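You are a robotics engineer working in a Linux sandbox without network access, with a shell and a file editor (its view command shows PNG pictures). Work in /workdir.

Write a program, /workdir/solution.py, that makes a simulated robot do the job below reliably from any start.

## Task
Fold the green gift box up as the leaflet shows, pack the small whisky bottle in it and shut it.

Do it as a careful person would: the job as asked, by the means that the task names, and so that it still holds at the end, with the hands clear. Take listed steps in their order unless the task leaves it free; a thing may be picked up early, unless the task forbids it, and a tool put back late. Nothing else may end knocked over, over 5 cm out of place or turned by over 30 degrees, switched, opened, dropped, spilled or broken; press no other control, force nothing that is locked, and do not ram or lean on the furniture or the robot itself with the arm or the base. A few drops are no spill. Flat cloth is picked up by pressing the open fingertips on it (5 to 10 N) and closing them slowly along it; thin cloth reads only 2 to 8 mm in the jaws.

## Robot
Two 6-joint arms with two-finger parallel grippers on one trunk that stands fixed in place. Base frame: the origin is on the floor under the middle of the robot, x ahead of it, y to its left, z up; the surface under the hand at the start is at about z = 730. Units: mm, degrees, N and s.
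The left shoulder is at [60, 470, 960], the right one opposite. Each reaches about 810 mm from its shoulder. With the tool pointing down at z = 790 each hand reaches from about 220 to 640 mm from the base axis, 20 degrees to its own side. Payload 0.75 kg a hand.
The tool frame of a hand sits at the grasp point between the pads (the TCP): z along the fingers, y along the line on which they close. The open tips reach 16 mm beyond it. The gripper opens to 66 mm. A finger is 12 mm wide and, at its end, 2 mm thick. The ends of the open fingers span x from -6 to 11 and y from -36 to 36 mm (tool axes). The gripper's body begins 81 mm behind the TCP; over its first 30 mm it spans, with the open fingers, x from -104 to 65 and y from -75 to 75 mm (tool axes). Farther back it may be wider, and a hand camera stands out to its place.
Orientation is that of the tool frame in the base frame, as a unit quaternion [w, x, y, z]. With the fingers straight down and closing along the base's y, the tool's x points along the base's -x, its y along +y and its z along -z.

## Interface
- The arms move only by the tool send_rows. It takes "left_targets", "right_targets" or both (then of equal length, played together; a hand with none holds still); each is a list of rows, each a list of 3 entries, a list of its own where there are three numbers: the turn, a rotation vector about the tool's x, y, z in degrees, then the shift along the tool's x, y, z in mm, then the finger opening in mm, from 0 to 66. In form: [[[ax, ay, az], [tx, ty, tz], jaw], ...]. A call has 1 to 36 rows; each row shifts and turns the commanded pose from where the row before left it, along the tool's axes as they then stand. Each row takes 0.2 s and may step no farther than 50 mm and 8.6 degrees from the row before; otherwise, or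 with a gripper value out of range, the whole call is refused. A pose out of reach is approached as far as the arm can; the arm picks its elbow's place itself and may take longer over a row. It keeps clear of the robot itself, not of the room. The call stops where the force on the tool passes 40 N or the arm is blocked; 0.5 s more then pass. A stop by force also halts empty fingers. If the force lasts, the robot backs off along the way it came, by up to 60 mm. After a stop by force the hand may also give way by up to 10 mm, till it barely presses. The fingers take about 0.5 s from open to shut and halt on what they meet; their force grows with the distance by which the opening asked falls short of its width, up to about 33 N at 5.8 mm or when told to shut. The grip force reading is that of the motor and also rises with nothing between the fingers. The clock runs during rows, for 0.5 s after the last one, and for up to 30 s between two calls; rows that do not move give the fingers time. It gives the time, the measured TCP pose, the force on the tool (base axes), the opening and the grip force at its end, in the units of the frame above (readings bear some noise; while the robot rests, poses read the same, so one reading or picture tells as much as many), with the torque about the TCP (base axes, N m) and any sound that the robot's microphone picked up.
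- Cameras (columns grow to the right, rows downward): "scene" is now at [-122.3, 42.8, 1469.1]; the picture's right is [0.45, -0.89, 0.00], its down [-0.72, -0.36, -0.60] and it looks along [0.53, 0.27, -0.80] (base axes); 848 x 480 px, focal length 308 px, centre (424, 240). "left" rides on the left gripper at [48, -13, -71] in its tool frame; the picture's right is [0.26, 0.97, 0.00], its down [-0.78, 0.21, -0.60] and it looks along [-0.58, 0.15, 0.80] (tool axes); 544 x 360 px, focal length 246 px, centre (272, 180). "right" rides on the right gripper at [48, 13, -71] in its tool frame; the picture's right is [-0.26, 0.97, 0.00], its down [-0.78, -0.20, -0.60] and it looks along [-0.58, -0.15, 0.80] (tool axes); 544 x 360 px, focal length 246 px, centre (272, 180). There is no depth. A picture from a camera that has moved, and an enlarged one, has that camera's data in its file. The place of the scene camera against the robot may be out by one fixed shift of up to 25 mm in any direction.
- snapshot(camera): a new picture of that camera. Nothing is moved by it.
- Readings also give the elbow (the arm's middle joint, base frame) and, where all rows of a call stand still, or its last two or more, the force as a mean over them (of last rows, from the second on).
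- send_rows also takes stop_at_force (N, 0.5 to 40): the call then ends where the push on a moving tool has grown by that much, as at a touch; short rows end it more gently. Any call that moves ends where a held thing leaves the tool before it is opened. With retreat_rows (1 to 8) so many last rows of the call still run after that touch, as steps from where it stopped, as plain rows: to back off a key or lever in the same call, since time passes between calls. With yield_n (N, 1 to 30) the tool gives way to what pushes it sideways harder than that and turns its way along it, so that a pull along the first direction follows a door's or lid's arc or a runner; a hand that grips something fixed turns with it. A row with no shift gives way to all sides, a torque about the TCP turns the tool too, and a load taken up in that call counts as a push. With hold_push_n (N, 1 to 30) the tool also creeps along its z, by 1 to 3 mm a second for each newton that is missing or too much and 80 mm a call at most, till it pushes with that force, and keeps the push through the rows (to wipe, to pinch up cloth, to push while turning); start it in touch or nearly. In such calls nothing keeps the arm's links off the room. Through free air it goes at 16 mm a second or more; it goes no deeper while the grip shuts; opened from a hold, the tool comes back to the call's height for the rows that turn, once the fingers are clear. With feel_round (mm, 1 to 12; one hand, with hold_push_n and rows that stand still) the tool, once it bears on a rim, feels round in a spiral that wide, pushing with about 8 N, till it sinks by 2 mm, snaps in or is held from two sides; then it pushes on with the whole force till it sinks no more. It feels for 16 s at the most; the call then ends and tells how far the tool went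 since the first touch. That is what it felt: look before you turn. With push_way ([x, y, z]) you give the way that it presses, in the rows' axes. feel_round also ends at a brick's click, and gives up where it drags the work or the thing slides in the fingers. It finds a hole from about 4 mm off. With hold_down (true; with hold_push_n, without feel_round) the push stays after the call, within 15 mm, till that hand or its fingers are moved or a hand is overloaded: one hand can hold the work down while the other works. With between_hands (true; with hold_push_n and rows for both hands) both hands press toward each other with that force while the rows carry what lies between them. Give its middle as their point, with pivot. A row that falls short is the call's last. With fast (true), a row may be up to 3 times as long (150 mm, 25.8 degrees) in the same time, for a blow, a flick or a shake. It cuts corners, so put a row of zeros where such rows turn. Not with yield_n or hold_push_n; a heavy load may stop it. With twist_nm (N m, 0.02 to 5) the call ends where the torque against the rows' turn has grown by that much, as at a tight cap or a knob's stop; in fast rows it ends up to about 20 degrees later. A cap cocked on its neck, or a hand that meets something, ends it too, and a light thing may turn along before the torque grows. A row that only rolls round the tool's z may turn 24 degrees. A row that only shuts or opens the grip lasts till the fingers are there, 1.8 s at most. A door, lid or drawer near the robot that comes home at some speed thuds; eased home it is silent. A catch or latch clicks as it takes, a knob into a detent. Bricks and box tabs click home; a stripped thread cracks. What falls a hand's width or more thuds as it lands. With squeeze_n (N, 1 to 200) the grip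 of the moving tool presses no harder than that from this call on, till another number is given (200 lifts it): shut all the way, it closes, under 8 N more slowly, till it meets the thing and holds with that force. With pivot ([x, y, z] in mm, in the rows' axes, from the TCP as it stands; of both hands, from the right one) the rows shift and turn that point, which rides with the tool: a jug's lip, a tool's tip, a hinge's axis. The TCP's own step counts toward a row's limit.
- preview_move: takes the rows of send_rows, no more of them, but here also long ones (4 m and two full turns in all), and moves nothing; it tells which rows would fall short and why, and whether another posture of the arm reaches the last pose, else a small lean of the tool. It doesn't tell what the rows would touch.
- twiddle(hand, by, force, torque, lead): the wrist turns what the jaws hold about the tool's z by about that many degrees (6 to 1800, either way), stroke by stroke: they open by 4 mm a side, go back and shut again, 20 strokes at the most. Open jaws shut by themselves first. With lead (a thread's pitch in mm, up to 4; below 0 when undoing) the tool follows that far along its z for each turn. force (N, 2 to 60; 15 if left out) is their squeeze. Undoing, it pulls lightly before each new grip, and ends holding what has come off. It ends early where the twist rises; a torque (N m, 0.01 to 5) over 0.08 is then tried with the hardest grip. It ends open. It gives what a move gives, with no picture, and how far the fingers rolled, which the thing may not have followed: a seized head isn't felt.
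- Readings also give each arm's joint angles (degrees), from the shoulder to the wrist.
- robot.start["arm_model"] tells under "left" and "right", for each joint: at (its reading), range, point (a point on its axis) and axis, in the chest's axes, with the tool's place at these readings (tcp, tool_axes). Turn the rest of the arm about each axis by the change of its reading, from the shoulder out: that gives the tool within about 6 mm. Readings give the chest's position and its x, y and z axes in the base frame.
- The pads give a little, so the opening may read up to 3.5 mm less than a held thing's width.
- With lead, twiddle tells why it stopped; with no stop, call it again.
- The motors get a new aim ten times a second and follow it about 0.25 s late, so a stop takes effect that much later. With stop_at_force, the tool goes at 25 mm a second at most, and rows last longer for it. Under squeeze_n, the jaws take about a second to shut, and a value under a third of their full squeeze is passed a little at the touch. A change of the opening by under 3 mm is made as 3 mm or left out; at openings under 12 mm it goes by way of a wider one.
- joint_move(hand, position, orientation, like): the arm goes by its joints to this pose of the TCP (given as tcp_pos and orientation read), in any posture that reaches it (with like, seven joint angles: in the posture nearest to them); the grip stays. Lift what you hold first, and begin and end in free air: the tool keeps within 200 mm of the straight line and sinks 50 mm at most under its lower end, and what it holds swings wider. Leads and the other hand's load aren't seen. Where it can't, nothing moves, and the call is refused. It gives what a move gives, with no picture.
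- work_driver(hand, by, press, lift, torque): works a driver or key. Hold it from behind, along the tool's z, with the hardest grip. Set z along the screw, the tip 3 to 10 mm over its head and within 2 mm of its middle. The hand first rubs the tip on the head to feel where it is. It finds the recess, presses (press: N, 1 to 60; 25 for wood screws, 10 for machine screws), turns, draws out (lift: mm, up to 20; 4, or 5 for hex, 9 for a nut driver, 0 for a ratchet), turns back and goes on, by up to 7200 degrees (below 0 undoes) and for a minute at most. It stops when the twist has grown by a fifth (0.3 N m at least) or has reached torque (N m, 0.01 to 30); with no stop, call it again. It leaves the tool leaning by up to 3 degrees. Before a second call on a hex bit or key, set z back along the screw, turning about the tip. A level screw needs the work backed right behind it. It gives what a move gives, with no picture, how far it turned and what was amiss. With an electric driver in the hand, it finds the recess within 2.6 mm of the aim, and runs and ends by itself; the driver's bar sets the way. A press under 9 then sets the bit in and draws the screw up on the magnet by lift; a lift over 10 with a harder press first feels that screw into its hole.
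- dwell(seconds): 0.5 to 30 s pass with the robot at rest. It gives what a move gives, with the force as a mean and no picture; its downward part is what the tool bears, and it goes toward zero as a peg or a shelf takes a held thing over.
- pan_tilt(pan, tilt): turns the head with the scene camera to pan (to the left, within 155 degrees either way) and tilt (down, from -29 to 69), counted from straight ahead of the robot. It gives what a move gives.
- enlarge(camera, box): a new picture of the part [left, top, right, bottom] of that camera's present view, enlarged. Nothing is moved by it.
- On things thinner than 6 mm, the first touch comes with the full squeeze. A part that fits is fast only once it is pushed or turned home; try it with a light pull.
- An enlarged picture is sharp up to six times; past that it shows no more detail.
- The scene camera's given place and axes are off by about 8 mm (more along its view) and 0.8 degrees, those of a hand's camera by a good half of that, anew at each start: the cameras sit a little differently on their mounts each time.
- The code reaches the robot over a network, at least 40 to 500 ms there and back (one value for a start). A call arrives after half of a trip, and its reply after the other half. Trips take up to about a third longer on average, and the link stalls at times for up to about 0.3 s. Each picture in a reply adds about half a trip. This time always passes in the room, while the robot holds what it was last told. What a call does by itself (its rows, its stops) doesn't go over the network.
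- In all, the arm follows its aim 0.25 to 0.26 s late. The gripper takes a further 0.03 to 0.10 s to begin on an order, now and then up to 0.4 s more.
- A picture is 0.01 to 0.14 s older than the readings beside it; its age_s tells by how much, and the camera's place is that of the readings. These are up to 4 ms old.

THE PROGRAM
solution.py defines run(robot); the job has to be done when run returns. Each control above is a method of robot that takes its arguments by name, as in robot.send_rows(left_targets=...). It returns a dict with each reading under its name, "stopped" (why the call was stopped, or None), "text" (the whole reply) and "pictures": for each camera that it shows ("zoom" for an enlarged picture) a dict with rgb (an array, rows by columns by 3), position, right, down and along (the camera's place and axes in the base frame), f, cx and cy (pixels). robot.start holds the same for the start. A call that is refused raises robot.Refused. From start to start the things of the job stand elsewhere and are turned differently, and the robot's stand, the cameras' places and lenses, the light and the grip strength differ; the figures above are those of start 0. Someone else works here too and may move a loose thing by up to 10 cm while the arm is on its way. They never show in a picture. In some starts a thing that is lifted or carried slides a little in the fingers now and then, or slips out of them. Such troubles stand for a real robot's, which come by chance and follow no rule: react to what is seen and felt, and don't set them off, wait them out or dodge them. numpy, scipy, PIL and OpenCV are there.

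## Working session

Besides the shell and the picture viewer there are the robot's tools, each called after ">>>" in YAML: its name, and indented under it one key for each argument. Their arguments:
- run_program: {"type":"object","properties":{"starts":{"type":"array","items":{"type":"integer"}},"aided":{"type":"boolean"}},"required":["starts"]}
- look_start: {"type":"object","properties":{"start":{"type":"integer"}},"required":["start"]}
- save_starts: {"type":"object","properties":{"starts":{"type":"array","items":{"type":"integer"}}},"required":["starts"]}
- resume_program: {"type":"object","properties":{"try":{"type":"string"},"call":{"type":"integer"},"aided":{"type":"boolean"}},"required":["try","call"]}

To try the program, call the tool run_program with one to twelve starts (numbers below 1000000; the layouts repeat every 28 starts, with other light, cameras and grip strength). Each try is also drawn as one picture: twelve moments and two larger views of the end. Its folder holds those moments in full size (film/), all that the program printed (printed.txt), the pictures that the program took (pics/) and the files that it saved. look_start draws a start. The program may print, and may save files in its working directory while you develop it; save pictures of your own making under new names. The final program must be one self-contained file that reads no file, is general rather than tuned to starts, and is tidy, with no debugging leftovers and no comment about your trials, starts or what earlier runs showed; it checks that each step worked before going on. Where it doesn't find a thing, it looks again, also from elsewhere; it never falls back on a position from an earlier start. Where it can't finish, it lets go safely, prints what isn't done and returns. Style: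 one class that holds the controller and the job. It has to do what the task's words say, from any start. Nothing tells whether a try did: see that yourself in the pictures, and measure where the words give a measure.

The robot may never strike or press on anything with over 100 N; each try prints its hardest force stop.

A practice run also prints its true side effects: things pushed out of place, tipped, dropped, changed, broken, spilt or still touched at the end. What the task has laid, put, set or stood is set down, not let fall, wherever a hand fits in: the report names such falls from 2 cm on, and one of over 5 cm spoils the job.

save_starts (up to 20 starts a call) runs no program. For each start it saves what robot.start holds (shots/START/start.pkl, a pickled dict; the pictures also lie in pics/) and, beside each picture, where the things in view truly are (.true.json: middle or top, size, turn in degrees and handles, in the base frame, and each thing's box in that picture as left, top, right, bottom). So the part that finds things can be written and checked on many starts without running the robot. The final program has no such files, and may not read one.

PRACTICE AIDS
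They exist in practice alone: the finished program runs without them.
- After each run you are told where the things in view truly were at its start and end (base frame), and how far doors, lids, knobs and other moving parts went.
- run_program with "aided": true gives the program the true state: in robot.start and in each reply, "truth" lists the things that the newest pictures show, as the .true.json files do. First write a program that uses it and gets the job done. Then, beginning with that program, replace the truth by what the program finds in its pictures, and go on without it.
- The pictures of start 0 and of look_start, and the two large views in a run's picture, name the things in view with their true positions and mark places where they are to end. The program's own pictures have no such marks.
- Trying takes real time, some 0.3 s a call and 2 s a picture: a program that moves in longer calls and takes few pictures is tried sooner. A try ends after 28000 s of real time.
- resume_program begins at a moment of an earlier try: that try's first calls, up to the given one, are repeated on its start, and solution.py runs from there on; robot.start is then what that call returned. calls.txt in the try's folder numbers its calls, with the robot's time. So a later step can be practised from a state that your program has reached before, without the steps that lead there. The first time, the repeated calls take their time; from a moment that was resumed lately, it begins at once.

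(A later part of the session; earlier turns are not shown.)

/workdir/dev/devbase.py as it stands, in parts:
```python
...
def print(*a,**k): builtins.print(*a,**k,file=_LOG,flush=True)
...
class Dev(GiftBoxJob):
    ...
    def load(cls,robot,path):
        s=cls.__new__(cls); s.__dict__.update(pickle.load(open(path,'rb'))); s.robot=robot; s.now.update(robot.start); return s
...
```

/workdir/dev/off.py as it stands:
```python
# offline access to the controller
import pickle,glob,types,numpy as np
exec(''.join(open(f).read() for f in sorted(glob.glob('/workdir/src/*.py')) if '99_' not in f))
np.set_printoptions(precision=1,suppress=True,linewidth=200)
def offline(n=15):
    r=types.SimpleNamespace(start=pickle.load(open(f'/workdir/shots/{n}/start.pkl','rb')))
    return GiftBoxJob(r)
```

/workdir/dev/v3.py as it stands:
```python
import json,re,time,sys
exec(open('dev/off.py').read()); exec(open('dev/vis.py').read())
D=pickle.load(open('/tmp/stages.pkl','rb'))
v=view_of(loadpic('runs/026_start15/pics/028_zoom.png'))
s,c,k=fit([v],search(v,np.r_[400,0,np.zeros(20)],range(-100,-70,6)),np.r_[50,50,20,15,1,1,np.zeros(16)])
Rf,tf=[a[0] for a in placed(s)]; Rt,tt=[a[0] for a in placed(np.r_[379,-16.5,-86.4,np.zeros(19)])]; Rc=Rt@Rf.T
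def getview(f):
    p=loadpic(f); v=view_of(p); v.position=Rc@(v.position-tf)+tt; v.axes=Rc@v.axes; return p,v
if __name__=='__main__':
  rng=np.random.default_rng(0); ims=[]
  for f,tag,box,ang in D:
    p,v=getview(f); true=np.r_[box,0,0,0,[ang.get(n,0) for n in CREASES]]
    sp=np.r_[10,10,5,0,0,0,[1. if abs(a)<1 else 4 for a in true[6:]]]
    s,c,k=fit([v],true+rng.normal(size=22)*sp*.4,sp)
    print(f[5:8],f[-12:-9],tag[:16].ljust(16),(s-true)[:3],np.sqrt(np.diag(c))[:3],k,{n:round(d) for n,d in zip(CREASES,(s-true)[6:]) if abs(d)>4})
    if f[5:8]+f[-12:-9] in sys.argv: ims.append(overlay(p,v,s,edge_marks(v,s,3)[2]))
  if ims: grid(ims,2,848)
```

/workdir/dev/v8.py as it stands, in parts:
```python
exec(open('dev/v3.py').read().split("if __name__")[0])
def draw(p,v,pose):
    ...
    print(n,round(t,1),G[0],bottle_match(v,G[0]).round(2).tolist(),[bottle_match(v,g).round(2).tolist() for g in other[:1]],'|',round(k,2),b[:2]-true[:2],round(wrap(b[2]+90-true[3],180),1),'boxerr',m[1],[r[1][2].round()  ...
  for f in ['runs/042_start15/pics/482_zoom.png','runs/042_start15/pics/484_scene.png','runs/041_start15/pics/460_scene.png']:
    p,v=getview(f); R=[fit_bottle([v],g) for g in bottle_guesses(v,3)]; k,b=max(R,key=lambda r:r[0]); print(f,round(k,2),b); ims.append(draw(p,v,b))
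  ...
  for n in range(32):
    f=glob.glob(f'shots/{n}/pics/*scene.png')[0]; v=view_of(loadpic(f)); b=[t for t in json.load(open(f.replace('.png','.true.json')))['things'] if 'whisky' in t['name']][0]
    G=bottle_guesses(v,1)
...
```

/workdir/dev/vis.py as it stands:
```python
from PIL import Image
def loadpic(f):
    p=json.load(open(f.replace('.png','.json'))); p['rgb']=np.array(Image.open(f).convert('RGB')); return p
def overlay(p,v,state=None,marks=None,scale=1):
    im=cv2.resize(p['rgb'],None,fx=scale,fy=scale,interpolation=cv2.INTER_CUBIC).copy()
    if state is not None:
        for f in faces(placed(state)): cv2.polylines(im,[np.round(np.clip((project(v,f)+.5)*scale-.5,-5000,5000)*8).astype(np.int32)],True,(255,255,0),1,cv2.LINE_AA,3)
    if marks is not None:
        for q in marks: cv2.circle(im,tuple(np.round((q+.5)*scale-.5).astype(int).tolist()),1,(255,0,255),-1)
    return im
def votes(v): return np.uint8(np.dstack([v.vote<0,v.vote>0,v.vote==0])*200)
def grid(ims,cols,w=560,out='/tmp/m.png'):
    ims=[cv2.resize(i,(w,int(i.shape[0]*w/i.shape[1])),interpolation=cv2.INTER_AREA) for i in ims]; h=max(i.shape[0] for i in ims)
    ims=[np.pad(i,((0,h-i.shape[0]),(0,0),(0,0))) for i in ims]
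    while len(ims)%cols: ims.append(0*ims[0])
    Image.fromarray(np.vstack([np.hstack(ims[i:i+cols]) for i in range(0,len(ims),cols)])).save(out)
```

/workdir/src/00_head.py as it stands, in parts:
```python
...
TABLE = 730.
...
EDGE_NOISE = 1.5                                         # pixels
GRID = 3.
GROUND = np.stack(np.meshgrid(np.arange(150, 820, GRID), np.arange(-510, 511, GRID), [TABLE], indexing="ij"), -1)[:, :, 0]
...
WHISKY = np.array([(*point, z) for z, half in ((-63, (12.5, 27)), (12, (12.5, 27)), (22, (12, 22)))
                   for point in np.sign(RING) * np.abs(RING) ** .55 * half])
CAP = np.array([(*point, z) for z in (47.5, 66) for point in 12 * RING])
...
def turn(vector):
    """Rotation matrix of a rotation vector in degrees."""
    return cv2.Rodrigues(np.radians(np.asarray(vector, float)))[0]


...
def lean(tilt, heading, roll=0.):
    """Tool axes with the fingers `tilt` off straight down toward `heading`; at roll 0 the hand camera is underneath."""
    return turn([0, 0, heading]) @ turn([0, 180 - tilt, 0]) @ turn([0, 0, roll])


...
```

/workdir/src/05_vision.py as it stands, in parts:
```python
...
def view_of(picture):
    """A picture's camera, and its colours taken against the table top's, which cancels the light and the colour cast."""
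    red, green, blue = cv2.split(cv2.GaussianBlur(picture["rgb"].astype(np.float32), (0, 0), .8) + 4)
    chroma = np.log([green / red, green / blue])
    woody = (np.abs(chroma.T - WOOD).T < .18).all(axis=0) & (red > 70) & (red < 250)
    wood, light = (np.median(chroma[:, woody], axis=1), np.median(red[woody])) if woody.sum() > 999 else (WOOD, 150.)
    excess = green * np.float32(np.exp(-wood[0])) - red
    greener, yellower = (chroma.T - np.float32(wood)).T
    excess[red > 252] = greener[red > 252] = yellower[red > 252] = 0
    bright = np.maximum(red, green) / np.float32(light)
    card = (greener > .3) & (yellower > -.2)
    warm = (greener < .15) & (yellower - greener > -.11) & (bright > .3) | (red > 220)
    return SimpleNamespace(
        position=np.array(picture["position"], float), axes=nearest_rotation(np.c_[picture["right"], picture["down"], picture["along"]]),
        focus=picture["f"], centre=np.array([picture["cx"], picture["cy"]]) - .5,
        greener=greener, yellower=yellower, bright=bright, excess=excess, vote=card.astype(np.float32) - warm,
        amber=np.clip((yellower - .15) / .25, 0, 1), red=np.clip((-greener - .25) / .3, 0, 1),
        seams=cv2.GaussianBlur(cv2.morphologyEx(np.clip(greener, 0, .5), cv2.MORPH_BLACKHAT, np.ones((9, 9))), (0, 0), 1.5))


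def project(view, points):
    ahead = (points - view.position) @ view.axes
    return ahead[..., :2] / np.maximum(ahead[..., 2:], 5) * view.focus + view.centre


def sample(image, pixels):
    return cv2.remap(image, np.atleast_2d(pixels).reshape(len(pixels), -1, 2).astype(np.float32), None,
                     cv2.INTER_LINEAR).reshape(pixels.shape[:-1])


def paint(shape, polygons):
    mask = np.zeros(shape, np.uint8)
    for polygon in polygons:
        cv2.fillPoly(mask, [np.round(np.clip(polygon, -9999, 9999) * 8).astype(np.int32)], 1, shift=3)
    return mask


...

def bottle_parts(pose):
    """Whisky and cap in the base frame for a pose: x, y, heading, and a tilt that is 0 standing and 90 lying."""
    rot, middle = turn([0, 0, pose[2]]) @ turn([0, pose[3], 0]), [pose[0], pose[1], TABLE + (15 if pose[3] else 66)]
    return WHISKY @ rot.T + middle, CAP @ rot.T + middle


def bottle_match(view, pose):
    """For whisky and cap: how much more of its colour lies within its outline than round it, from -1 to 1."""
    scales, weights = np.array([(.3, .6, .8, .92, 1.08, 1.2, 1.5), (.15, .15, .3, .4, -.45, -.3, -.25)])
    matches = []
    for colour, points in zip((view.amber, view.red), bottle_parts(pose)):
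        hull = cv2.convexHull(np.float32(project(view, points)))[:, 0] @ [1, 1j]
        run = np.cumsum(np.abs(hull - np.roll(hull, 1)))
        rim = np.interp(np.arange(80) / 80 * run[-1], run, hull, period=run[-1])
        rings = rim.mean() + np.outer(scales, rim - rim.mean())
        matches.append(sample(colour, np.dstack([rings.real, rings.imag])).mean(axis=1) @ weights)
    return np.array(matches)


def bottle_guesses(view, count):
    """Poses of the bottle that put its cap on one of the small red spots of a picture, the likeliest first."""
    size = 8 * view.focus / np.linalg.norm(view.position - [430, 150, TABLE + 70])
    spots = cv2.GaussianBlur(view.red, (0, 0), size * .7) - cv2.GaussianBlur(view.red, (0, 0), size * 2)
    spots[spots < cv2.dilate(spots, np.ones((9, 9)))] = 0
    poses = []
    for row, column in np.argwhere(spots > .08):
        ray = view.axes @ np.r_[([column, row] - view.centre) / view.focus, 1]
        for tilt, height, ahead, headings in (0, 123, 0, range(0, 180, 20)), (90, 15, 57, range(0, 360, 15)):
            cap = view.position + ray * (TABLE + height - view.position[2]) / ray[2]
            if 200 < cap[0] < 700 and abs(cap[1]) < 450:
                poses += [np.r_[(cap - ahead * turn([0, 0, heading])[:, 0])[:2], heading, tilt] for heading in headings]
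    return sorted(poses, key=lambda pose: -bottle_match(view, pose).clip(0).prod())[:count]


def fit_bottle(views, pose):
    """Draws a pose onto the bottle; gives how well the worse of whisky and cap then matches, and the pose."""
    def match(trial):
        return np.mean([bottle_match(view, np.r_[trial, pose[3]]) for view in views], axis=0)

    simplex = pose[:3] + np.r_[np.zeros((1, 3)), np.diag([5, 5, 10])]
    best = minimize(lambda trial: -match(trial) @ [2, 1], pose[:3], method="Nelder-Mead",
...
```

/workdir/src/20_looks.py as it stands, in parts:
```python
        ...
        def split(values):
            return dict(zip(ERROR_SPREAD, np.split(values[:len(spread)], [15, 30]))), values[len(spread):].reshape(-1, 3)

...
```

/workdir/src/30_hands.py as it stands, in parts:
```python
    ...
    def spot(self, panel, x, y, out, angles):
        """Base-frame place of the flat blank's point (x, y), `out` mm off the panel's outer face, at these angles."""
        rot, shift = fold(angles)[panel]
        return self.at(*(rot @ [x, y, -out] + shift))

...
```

View /tmp/m.png

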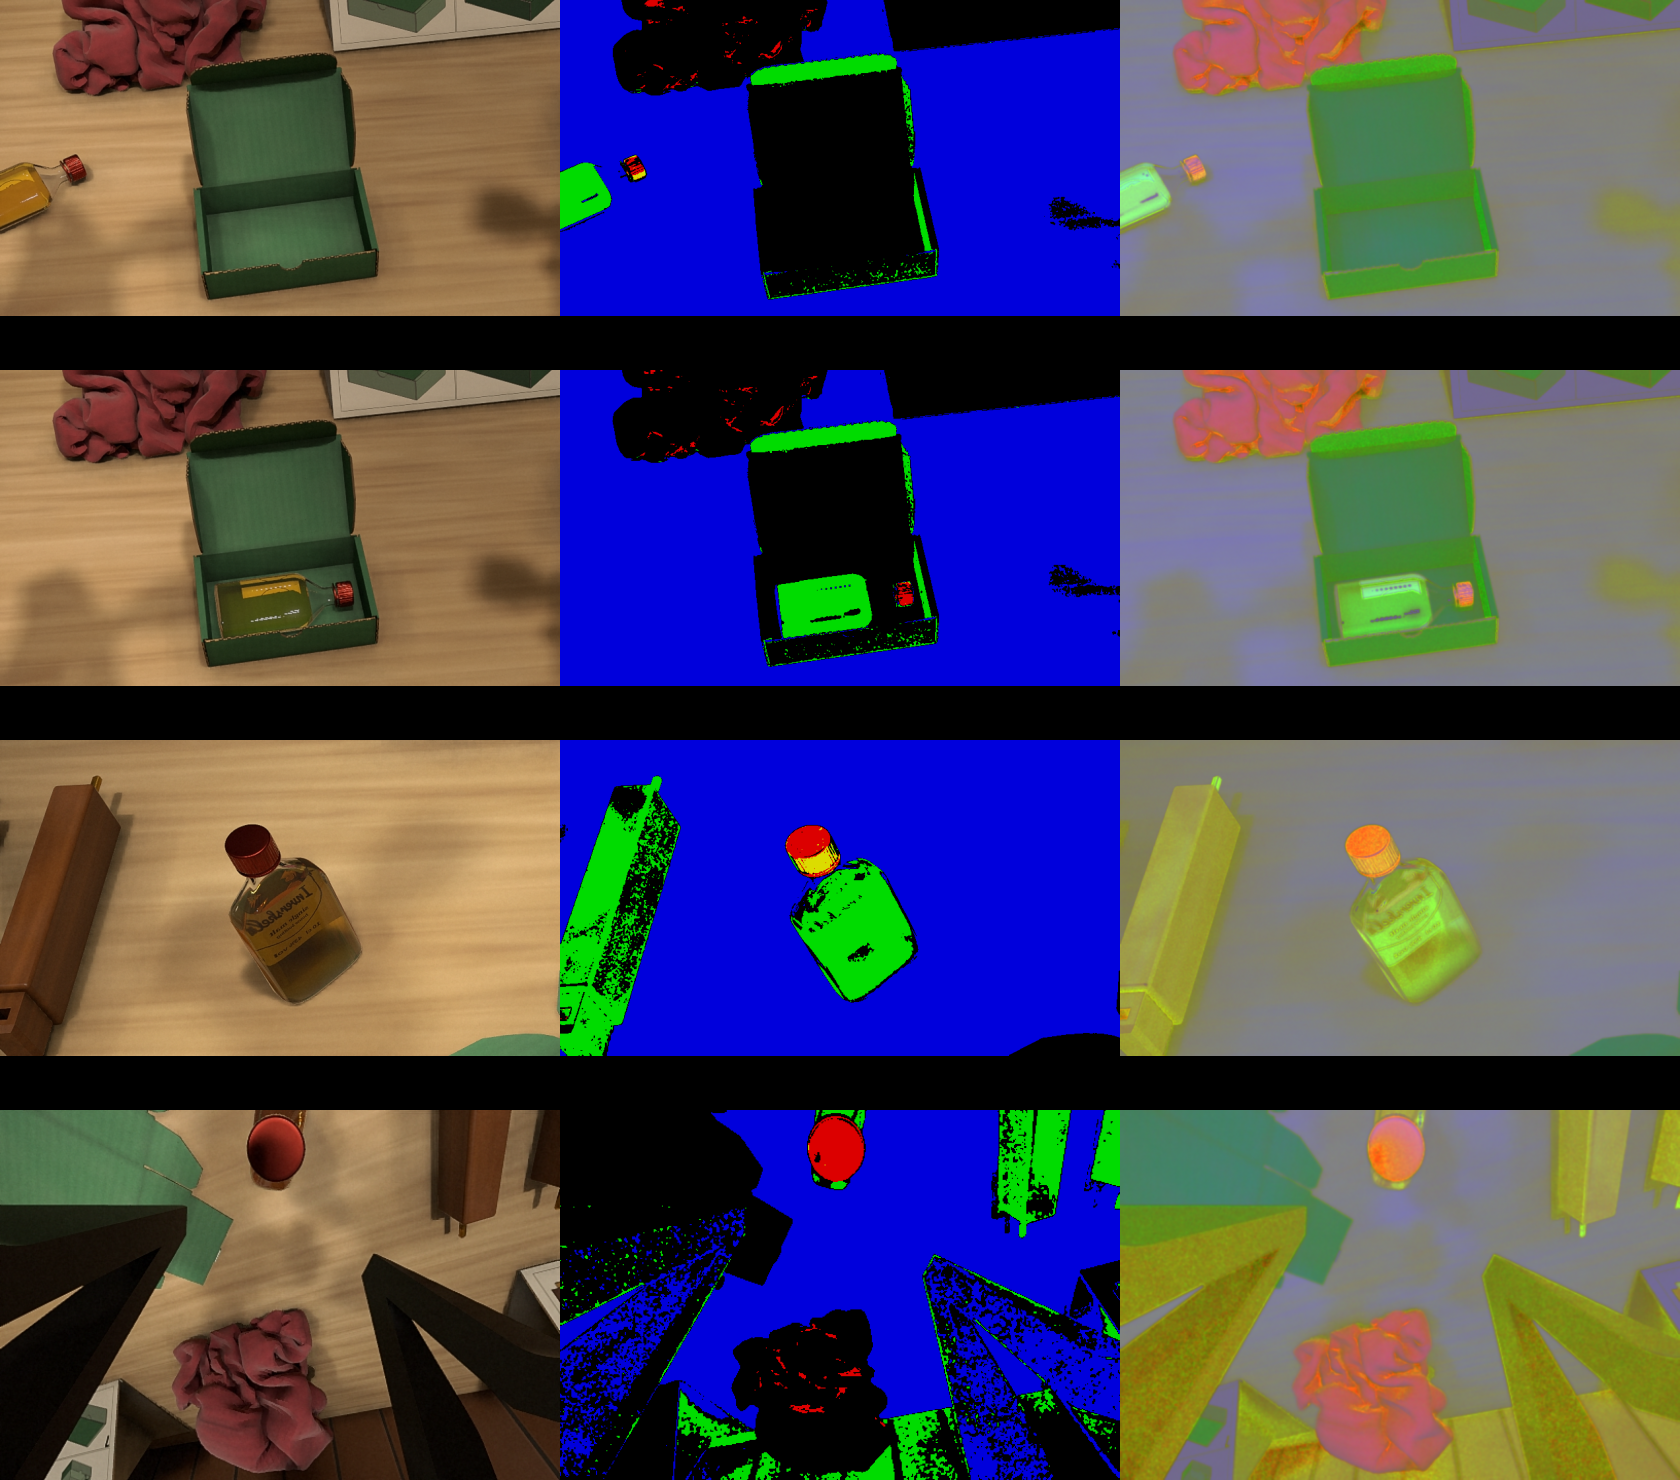

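```bash
cd /workdir && sed -i "s#,'runs/042_start15/pics/484_scene.png','runs/041_start15/pics/460_scene.png'##" dev/v8.py && python3 dev/v8.py | tail -1; echo; grep -n "hold(\|drag(\|bend_back\|fold_ear" dev/e*.py | cut -c1-260 | tail -22
```

```text
0 0.63 [37.  9.] 29 90.0 ; 1 0.46 [6. 7.] 4 0.0 ; 2 0.67 [41.  9.] -34 90.0 ; 3 0.58 [33. 43.] 45 90.0 ; 4 0.19 [48. 33.] 33 90.0 ; 5 0.69 [33. 18.] 17 90.0 ; 6 0.61 [ -6. -17.] -1 0.0 ; 7 0.45 [-1. 13.] 0 0.0 ; 8 0.7 [ 17. -13.] -3 0.0 ; 9 0.61 [-21.  -9.] 2 0.0 ; 10 0.5 [ -0. -14.] -6 0.0 ; 11 0.38 [  2. -17.] -1 0.0 ; 12 0.33 [56. -3.] 21 90.0 ; 13 0.43 [-9.  7.] 1 0.0 ; 14 0.34 [ 2. -3.] -3 0.0 ; 15 0.52 [7. 4.] -6 0.0 ; 16 0.15 [-108.  295.] 1 0.0 ; 17 0.55 [ 8. 16.] -6 0.0 ; 18 0.56 [-36.  -2.] 1 0.0 ; 19 0.55 [-15.   3.] 1 0.0 ; 20 0.42 [-16.  15.] -6 0.0 ; 21 0.64 [20.  9.] 0 0.0 ; 22 0.54 [4. 4.] 3 0.0 ; 23 0.41 [-3. 14.] -2 0.0 ; 24 0.66 [ -5. -22.] -2 0.0 ; 25 0.77 [31.  6.] 3 0.0 ; 26 0.51 [-18.   4.] 6 0.0 ; 27 0.59 [-19. -27.] 4 0.0 ; 28 0.68 [ 2. 20.] 2 0.0 ; 29 0.5 [-10.  -9.] 5 0.0 ; 30 0.62 [-0. -4.] 0 0.0 ; 31 0.49 [-12. -11.] 3 0.0 ; 
dev/e13.py:6:    j.hold(R,32,38,j.aimed(45,-90,0),50); j.locate('held')
dev/e13.py:8:    j.hold(L,0,-5,j.aimed(22,90,180),60); j.locate('held')
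dev/e14.py:4:    j.drag({L:(-80,42),R:(80,42)},np.array([375,0,-90.])); j.locate('P1')
dev/e14.py:6:    j.hold(L,10,-28,j.aimed(45,0,0),30); j.locate('held')
dev/e14.py:8:    j.hold(L,-147,0,j.aimed(45,0,0),60); j.locate('held')
dev/e14.py:9:    j.bend_back(max(j.angles().get('back',0),40),162); j.locate('back B'); j.save('backB')
dev/e15.py:3:    j.hold(L,10,-28,j.aimed(45,0,0),30); j.locate('held'); j.save('h')
dev/e16.py:3:    j.hold(L,-16,28,j.aimed(45,0,0),34,force=26); j.locate('held')
dev/e16.py:6:    j.bend_back(max(j.angles().get('back',0),40),158); j.locate('back B'); j.save('backB')
dev/e17.py:3:    j.hold(L,-10,26,j.aimed(45,0,0),34,force=26); j.locate('held'); j.save('h')
dev/e19.py:4:    j.hold(L,-147,0,j.aimed(45,0),force=10); j.show(L); j.go(L,push=-15*UP); j.show(L); j.locate('held')
dev/e19.py:5:    j.bend_back(42,160); j.locate('back B'); j.save('backB')
dev/e20.py:4:    j.drag({L:(-145,0),R:(145,0)},np.array([400,5,-90.])); j.locate('dragged')
dev/e20.py:5:    j.hold(L,-147,0,j.aimed(28,0),force=14); j.locate('held'); j.save('heldL')
dev/e20.py:6:    j.fold_ear(R,-1,10); j.locate('front')
dev/e20.py:7:    j.fold_ear(R,1,10); j.withdraw(R,(10,0,20)); j.withdraw(L,(0,0,40)); j.locate('back'); j.save('earsR')
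dev/e20.py:8:    j.hold(R,147,0,j.aimed(28,180),force=14); j.locate('held')
dev/e20.py:9:    j.fold_ear(L,-1,8); j.locate('front')
dev/e20.py:10:    j.fold_ear(L,1,12); j.withdraw(L,(-10,0,20)); j.withdraw(R,(0,0,40)); j.locate('back'); j.save('ears')
dev/e21.py:3:    j.hold(R,147,0,j.aimed(28,180),jaw=66,force=16); j.locate('held')
dev/e21.py:4:    j.fold_ear(L,-1,10); j.locate('front')
dev/e21.py:5:    j.fold_ear(L,1,10); j.withdraw(L,(-10,0,20)); j.withdraw(R,(0,0,40)); j.locate('back'); j.save('ears')
```

View /tmp/m.png

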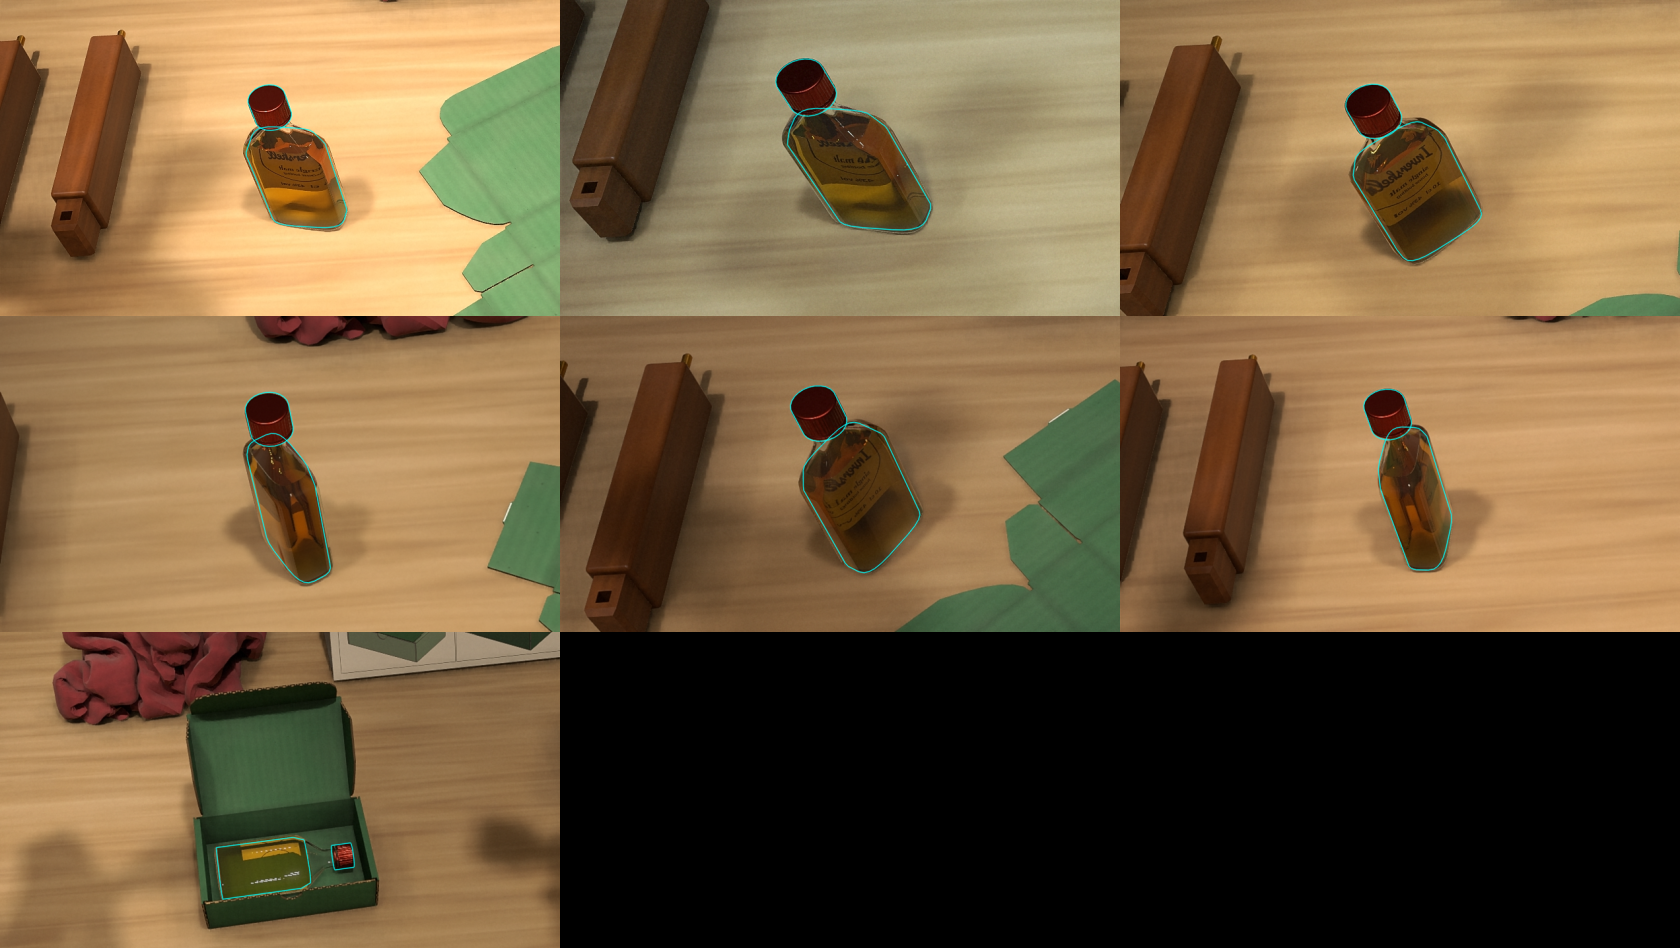

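```bash
cd /workdir && cat > /tmp/t.py <<'E'
exec(open('dev/v3.py').read().split("if __name__")[0])
ims=[]
for n in (4,12,16,14,11,20):
    f=glob.glob(f'shots/{n}/pics/*scene.png')[0]; p=loadpic(f); v=view_of(p); b=[t for t in json.load(open(f.replace('.png','.true.json')))['things'] if 'whisky' in t['name']][0]['box']
    x,y=(b[0]+b[2])//2,(b[1]+b[3])//2; sl=np.s_[y-36:y+36,x-36:x+36]
    ims+=[cv2.resize(a[sl],None,fx=4,fy=4,interpolation=cv2.INTER_NEAREST) for a in (p['rgb'],np.uint8(np.clip(np.dstack([128-v.greener*300,128+v.yellower*300,v.bright*128]),0,255)),np.uint8(np.dstack([v.red,v.amber,0*v.red])*255))]
    print(n,v.greener[y+3,x+1],v.yellower[y+3,x+1],v.bright[y+3,x+1])
grid(ims,6,288)
E
python3 /tmp/t.py
```

```text
4 0.035436273 0.03523016 1.1733068
12 0.04170288 0.036703736 1.111482
16 0.03413534 0.028333396 1.1694746
14 0.023894012 0.13722348 0.90581644
11 0.05996813 0.034142107 1.392072
20 -0.306275 0.20666173 0.6985628
```

View /tmp/m.png

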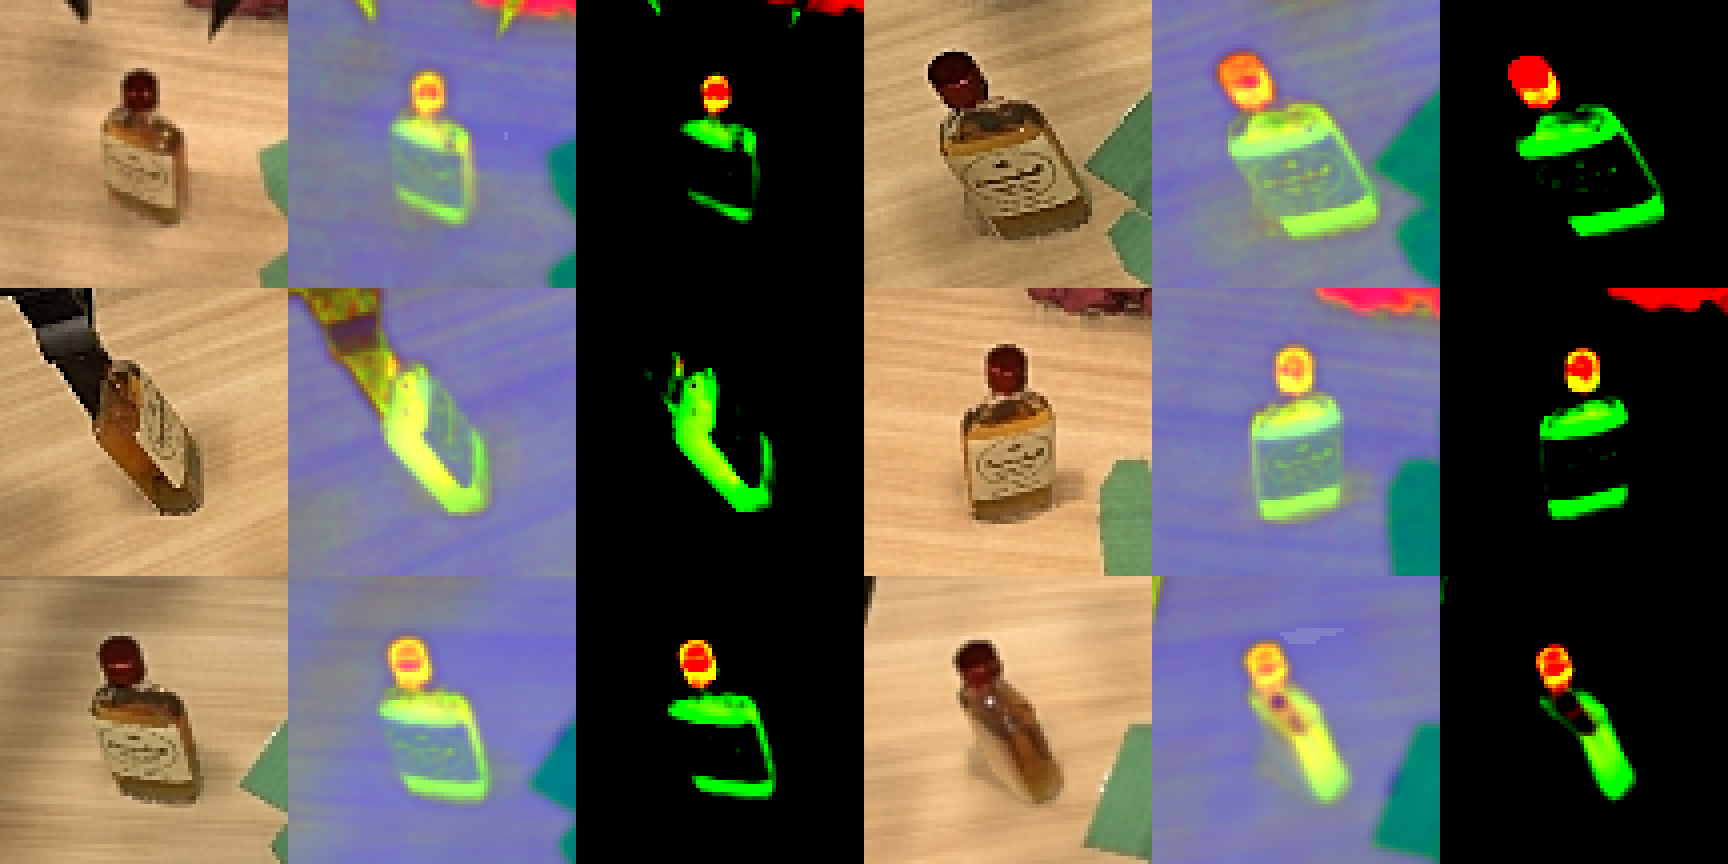

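```bash
cd /workdir && python3 - <<'E'
p='src/05_vision.py'; s=open(p).read()
s=s.replace('''    return SimpleNamespace(
        position''','''    label = np.clip((greener - .03) / .04, 0, 1) * (greener < .25) * (yellower > 0) * (bright > .35)
    return SimpleNamespace(
        position''')
s=s.replace("amber=np.clip((yellower - .15) / .25, 0, 1),","amber=np.clip((yellower - .15) / .25, label, 1),")
open(p,'w').write(s)
E
python3 dev/v8.py | cut -c1-1300; python3 /tmp/t.py >/dev/null
```

```text
0 0.1 [462.6 209.9  15.   90. ] [0.46, 0.73] [[0.68, 0.49]] | 0.76 [ 1.  -5.3] 18.1 boxerr  3.9 -3.3  0.4 [np.float64(4.0), np.float64(178.0), np.float64(4.0)]
3 0.2 [446.9 330.4  30.   90. ] [0.54, 0.81] [[0.69, 0.61]] | 0.76 [ 8.7 -0.7] 5.6 boxerr 10.1  1.4  0.2 [np.float64(-7.0), np.float64(172.0), np.float64(6.0)]
9 0.2 [430.9 313.4  30.   90. ] [0.67, 0.8] [[0.77, 0.54]] | 0.77 [-6.  -1.6] -9.2 boxerr -3.5  1.4 -0.1 [np.float64(48.0), np.float64(38.0), np.float64(50.0)]
10 0.1 [450.7 105.  120.    0. ] [0.48, 0.53] [[0.22, 0.75]] | 0.58 [-6.8  0.5] 0.7 boxerr -5.7  2.5  0.3 [np.float64(120.0), np.float64(121.0), np.float64(74.0)]
22 0.2 [456.5 282.3  30.   90. ] [0.58, 0.8] [[0.74, 0.46]] | 0.77 [ 2.3 -4. ] -3.4 boxerr  2.1 -1.5 -0.6 [np.float64(53.0), np.float64(57.0), np.float64(43.0)]
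26 0.3 [487.1 166.1  80.    0. ] [0.48, 0.52] [[0.24, 0.71]] | 0.66 [ 1.5 -3.3] -3.3 boxerr  3.  -1.9  0.1 [np.float64(84.0), np.float64(135.0), np.float64(86.0)]
runs/042_start15/pics/482_zoom.png 0.69 [419.3  -5.2 274.   90. ]
0 0.62 [37.  9.] 29 90.0 ; 1 0.46 [6. 7.] 4 0.0 ; 2 0.67 [41.  9.] -34 90.0 ; 3 0.58 [33. 43.] 45 90.0 ; 4 0.26 [49. 33.] 33 90.0 ; 5 0.69 [33. 18.] 17 90.0 ; 6 0.61 [ -6. -17.] -1 0.0 ; 7 0.5 [-1. 13.] 2 0.0 ; 8 0.7 [ 17. -13.] -3 0.0 ; 9 0.61 [-21.  -9.] 2 0.0 ; 10 0.5 [ -0. -14.] -6 0.0 ; 11 0.53 [  2. -17.] 0 0.0 ; 12 0.37 [56. -3.] 21 90.0 ; 13 0.43 [-9.  7.] 1 0.0 ; 14 0.48 [52.  5.] -14 90.0 ; 15 0.52 [7. 4.] -6 0.0 ; 16 0.15 [-108.  295.] 1 0.0 ; 17 0.55 [ 8. 16.] -6 0.0 ; 18 0.55 [-36.  -2.] 0 0.0 ; 19 0.55 [-15.   3.] 1 0.0 ; 20 0.42 [-16.  15.] -6 0.0 ; 21 0.64 [20.  9.] 0 0.0 ; 22 0.54 [4. 4.] 3 0.0 ; 23 0.39 [29. 20.] -47 90.0 ; 24 0.64 [ -5. -23.] -1 0.0 ; 25 0.77 [31.  6.] 3 0.0 ; 26 0.51 [-18.   4.] 6 0.0 ; 27 0.59 [-19. -27.] 3 0.0 ; 28 0.68 [ 2. 20.] 2 0.0 ; 29 0.5 [-10.  -9.] 5 0.0 ; 30 0.62 [-0. -4.] 0 0.0 ; 31 0.49 [-12. -11.] 3 0.0 ; 
```

View /tmp/m.png

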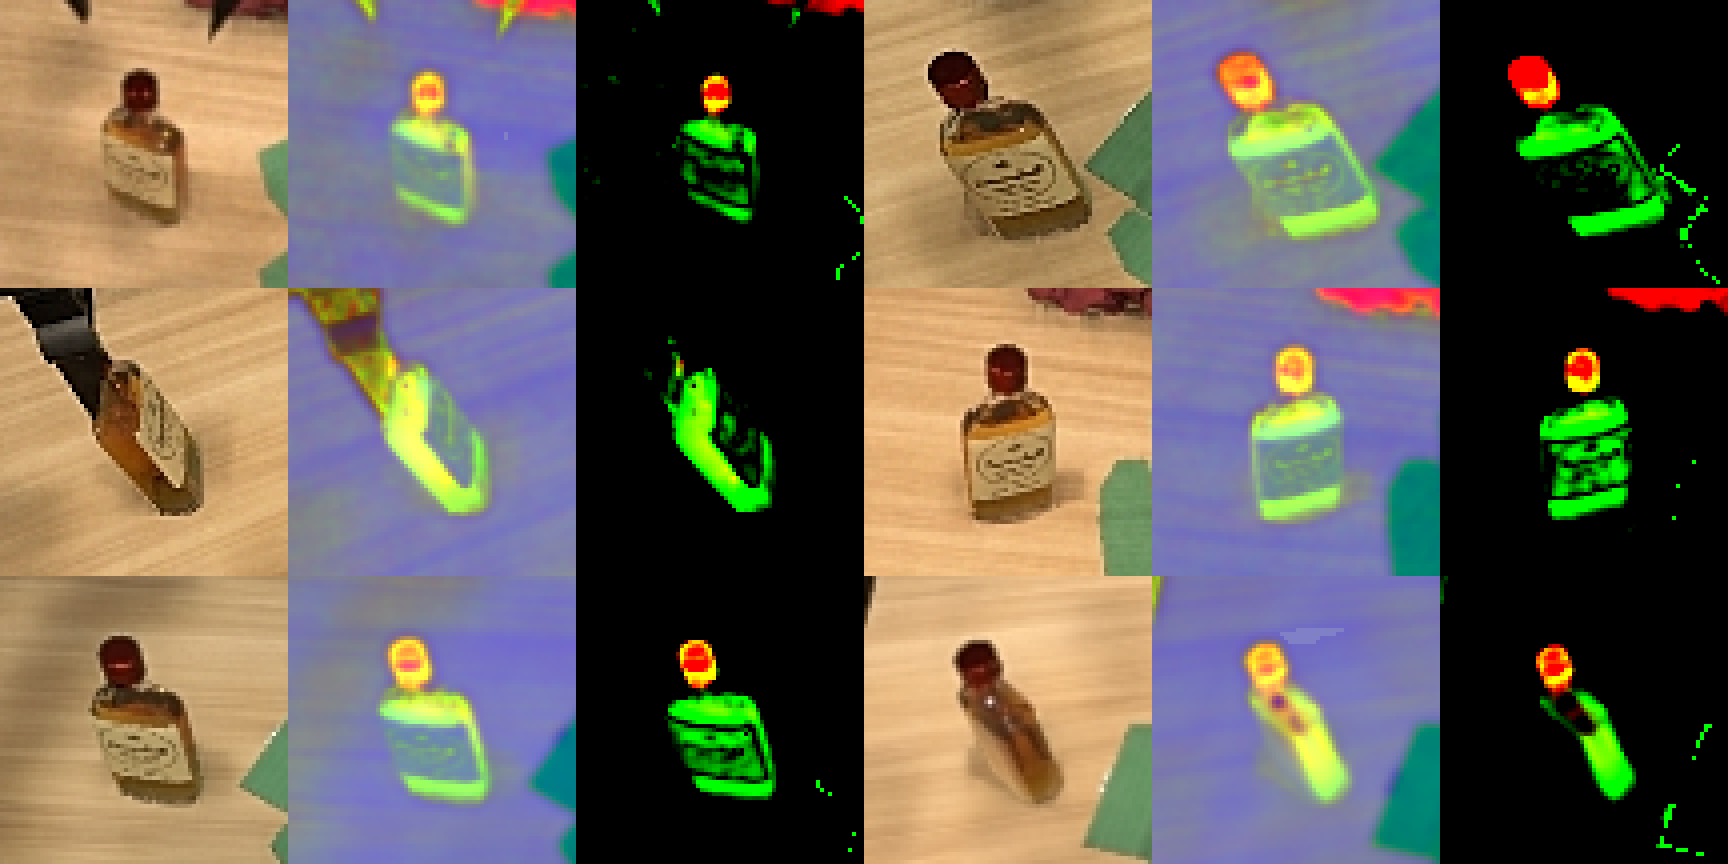

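```bash
cd /workdir && python3 - <<'E'
p='src/05_vision.py'; s=open(p).read()
s=s.replace('''    label = np.clip((greener - .03) / .04, 0, 1) * (greener < .25) * (yellower > 0) * (bright > .35)
''','').replace("/ .25, label, 1),","/ .25, 0, 1),")
s=s[:s.index('def bottle_parts')]+'''def bottle_parts(pose):
    """Whisky and cap in the base frame for a pose: the middle, a heading, and a tilt that is 0 standing and 90 lying."""
    rot = turn([0, 0, pose[3]]) @ turn([0, pose[4], 0])
    return WHISKY @ rot.T + pose[:3], CAP @ rot.T + pose[:3]


def bottle_match(views, pose):
    """For whisky and cap: how much more of its colour lies within its outline than round it, from -1 to 1."""
    scales, weights = np.array([(.3, .6, .8, .92, 1.08, 1.2, 1.5), (.15, .15, .3, .4, -.45, -.3, -.25)])
    match = np.zeros(2)
    for part, points in enumerate(bottle_parts(pose)):
        for view in views:
            hull = cv2.convexHull(np.float32(project(view, points)))[:, 0] @ [1, 1j]
            run = np.cumsum(np.abs(hull - np.roll(hull, 1)))
            rim = np.interp(np.arange(80) / 80 * run[-1], run, hull, period=run[-1])
            rings = rim.mean() + np.outer(scales, rim - rim.mean())
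            match[part] += sample((view.amber, view.red)[part], np.dstack([rings.real, rings.imag])).mean(axis=1) @ weights
    return match / len(views)


def fit_bottle(views, pose):
    """Draws a pose onto the bottle, at its height and tilt. Gives how well whisky and cap then match, and the pose."""
    def moved(by):
        return pose + [by[0], by[1], 0, by[2], 0]

    best = minimize(lambda by: -bottle_match(views, moved(by)) @ [2, 1], np.zeros(3), method="Nelder-Mead",
                    options={"initial_simplex": np.r_[np.zeros((1, 3)), np.diag([5, 5, 10])], "xatol": .2, "fatol": 1e-3}).x
    return bottle_match(views, moved(best)).clip(0).prod(), moved(best)


def search_bottle(views):
    """Tries the bottle, standing and lying, with its cap on every small red spot. Gives the best pose, or None."""
    poses = []
    for view in views:
        size = 8 * view.focus / np.linalg.norm(view.position - [430, 150, TABLE + 70])
        spots = cv2.GaussianBlur(view.red, (0, 0), size * .7) - cv2.GaussianBlur(view.red, (0, 0), size * 2)
        spots[spots < cv2.dilate(spots, np.ones((15, 15)))] = 0
        for row, column in np.argwhere(spots > .08)[:60]:
            ray = view.axes @ np.r_[([column, row] - view.centre) / view.focus, 1]
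            for tilt, height, headings in (0, 123, range(0, 180, 20)), (90, 15, range(0, 360, 15)):
                cap = view.position + ray * (TABLE + height - view.position[2]) / ray[2]
                if 200 < cap[0] < 700 and abs(cap[1]) < 450:
                    poses += [np.r_[cap + 57 * lean(-tilt, heading)[:, 2], heading, tilt] for heading in headings]
    poses.sort(key=lambda pose: -bottle_match(views, pose).clip(0).prod())
    match, pose = max((fit_bottle(views, pose) for pose in poses[:6]), key=lambda entry: entry[0], default=(0, None))
    return pose if match > BOTTLE_SEEN else None


def work_spot(view, bottle):
    """Place for the box at which the blank, the hands beside it and the bottle laid by are clear of all other things."""
    clear = (np.hypot(view.greener, view.yellower) < .2) | (view.vote > 0) & (view.greener < .8)
    clear = np.maximum(clear, cv2.dilate(paint(clear.shape, [cv2.convexHull(np.float32(project(view, part)))
                                                             for part in bottle_parts(bottle)]), np.ones((9, 9))))
    blocked = cv2.morphologyEx(1 - sample(np.float32(clear), project(view, GROUND)), cv2.MORPH_OPEN, np.ones((4, 4)))
    room = np.array([(-108, -140), (-40, -320), (100, -320), (240, -80), (240, 90), (205, 310), (-40, 320), (-108, 140)])
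    cost = cv2.filter2D(blocked, -1, np.float32(paint((221, 221), [room[:, ::-1] / GRID + 110])), borderType=cv2.BORDER_REPLICATE)
    x, y = GROUND[..., 0], GROUND[..., 1]
    cost = np.where((x > 356) & (x < 406) & (y > -40) & (y < 70), cost + .02 * (x - 392) ** 2 + .005 * (y - 15) ** 2, np.inf)
    return GROUND.reshape(-1, 3)[cost.argmin(), :2]
'''
open(p,'w').write(s)
p='src/00_head.py'; s=open(p).read()
s=s.replace('''GRID = 3.''','''BOTTLE_SEEN = .06                                        # least product of the whisky's and the cap's match
GRID = 3.''')
open(p,'w').write(s)
E
cat > dev/v8.py <<'E'
exec(open('dev/v3.py').read().split("if __name__")[0])
def draw(p,v,pose):
    im=p['rgb'].copy()
    for P in bottle_parts(pose): cv2.polylines(im,[np.round(cv2.convexHull(np.float32(project(v,P)))*8).astype(np.int32)],True,(0,255,255),1,cv2.LINE_AA,3)
    return im
if __name__=='__main__':
  ims=[]
  for n in (0,3,9,10,22,26):
    d=f'runs/046_start{n}'; st=pickle.load(open(d+'/state_cal.pkl','rb')); e=st['errors']['scene']
    def gv(f):
        p=loadpic(f); v=view_of(p); v.position=v.position+e[:3]; v.axes=turn(e[3:])@v.axes; return p,v
    p,v=gv(sorted(glob.glob(d+'/pics/*scene.png'))[-1]); t=time.time(); b=search_bottle([v]); t=time.time()-t
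    w=work_spot(v,b); print(n,round(t,1),b,w); im=draw(p,v,b)
    room = np.array([(-108, -140), (-40, -320), (100, -320), (240, -80), (240, 90), (205, 310), (-40, 320), (-108, 140)])
    cv2.polylines(im,[np.int32(project(v,np.c_[room+w,np.full(8,730)]))],True,(255,0,255),1); ims.append(im[60:340,150:700])
  grid(ims,3,560)
E
python3 dev/v8.py
```

```text
Traceback (most recent call last):
  File "/workdir/dev/v8.py", line 13, in <module>
    w=work_spot(v,b); print(n,round(t,1),b,w); im=draw(p,v,b)
  File "<string>", line 333, in work_spot
  File "<string>", line 283, in bottle_parts
TypeError: 'NoneType' object is not subscriptable
```

View /tmp/m.png

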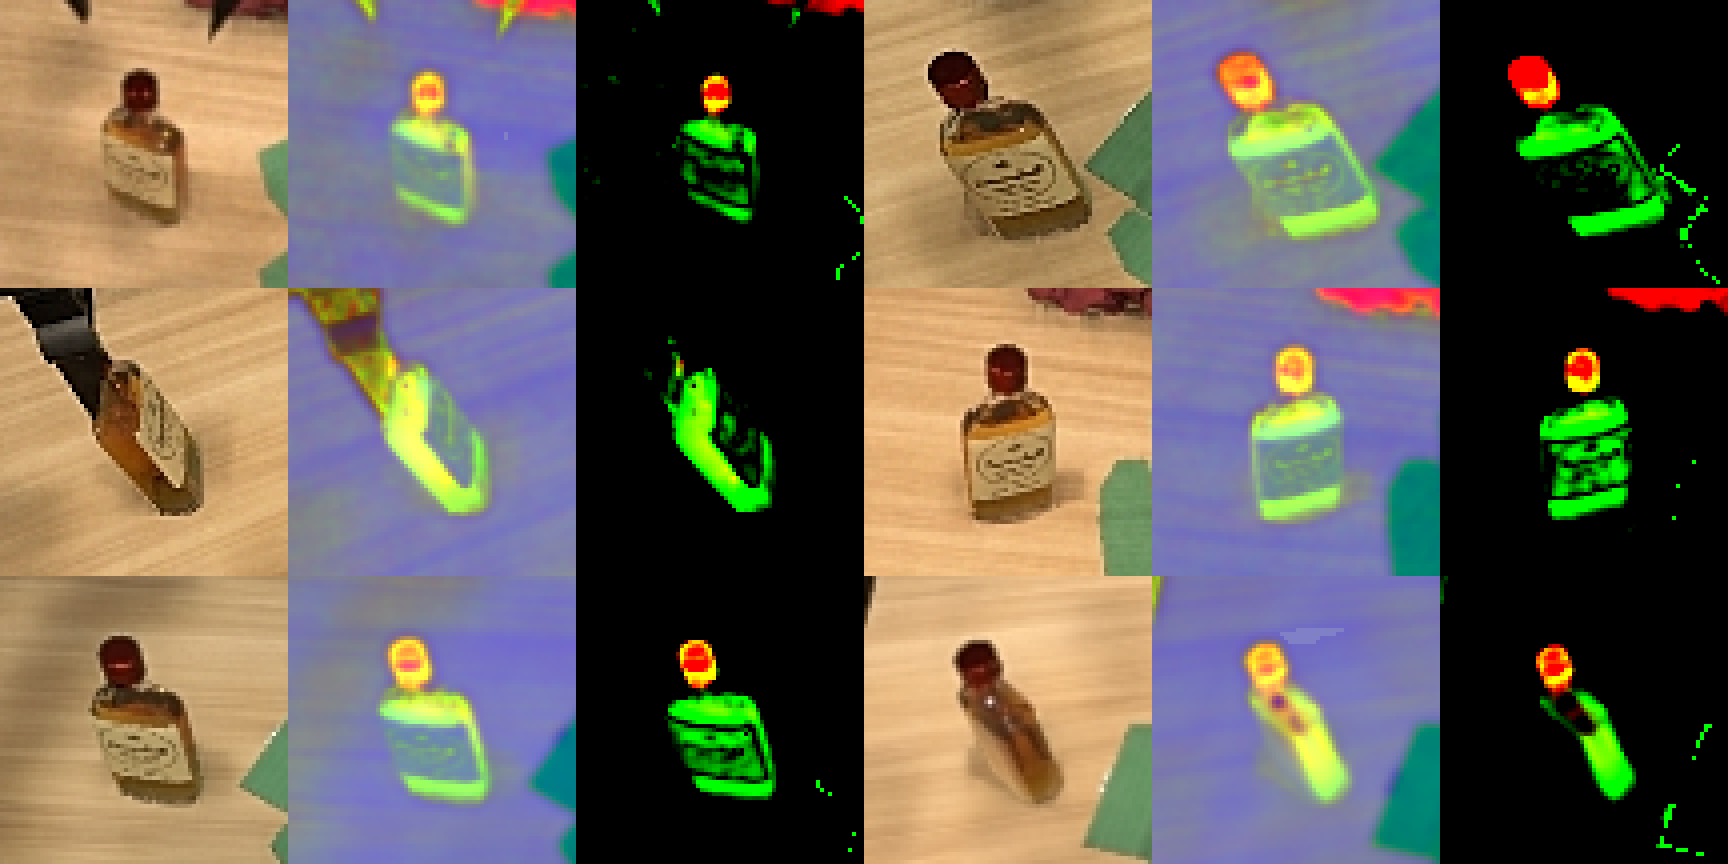

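```bash
cd /workdir && python3 - <<'E'
p='src/05_vision.py'; s=open(p).read()
s=s.replace("for row, column in np.argwhere(spots > .08)[:60]:","for row, column in sorted(np.argwhere(spots > .08), key=lambda spot: -spots[tuple(spot)])[:40]:")
open(p,'w').write(s)
E
python3 dev/v8.py
```

```text
0 0.1 [464.1 205.2 745.   20.4  90. ] [393.  15.]
3 0.1 [448.7 328.6 745.   32.1  90. ] [393.  57.]
9 0.1 [431.8 314.  745.   30.5  90. ] [360.  57.]
10 0.1 [451.5 104.4 796.  114.9   0. ] [393. -24.]
22 0.1 [454.7 284.2 745.   27.5  90. ] [366.   3.]
26 0.1 [490.9 169.7 796.   90.5   0. ] [393. -24.]
```

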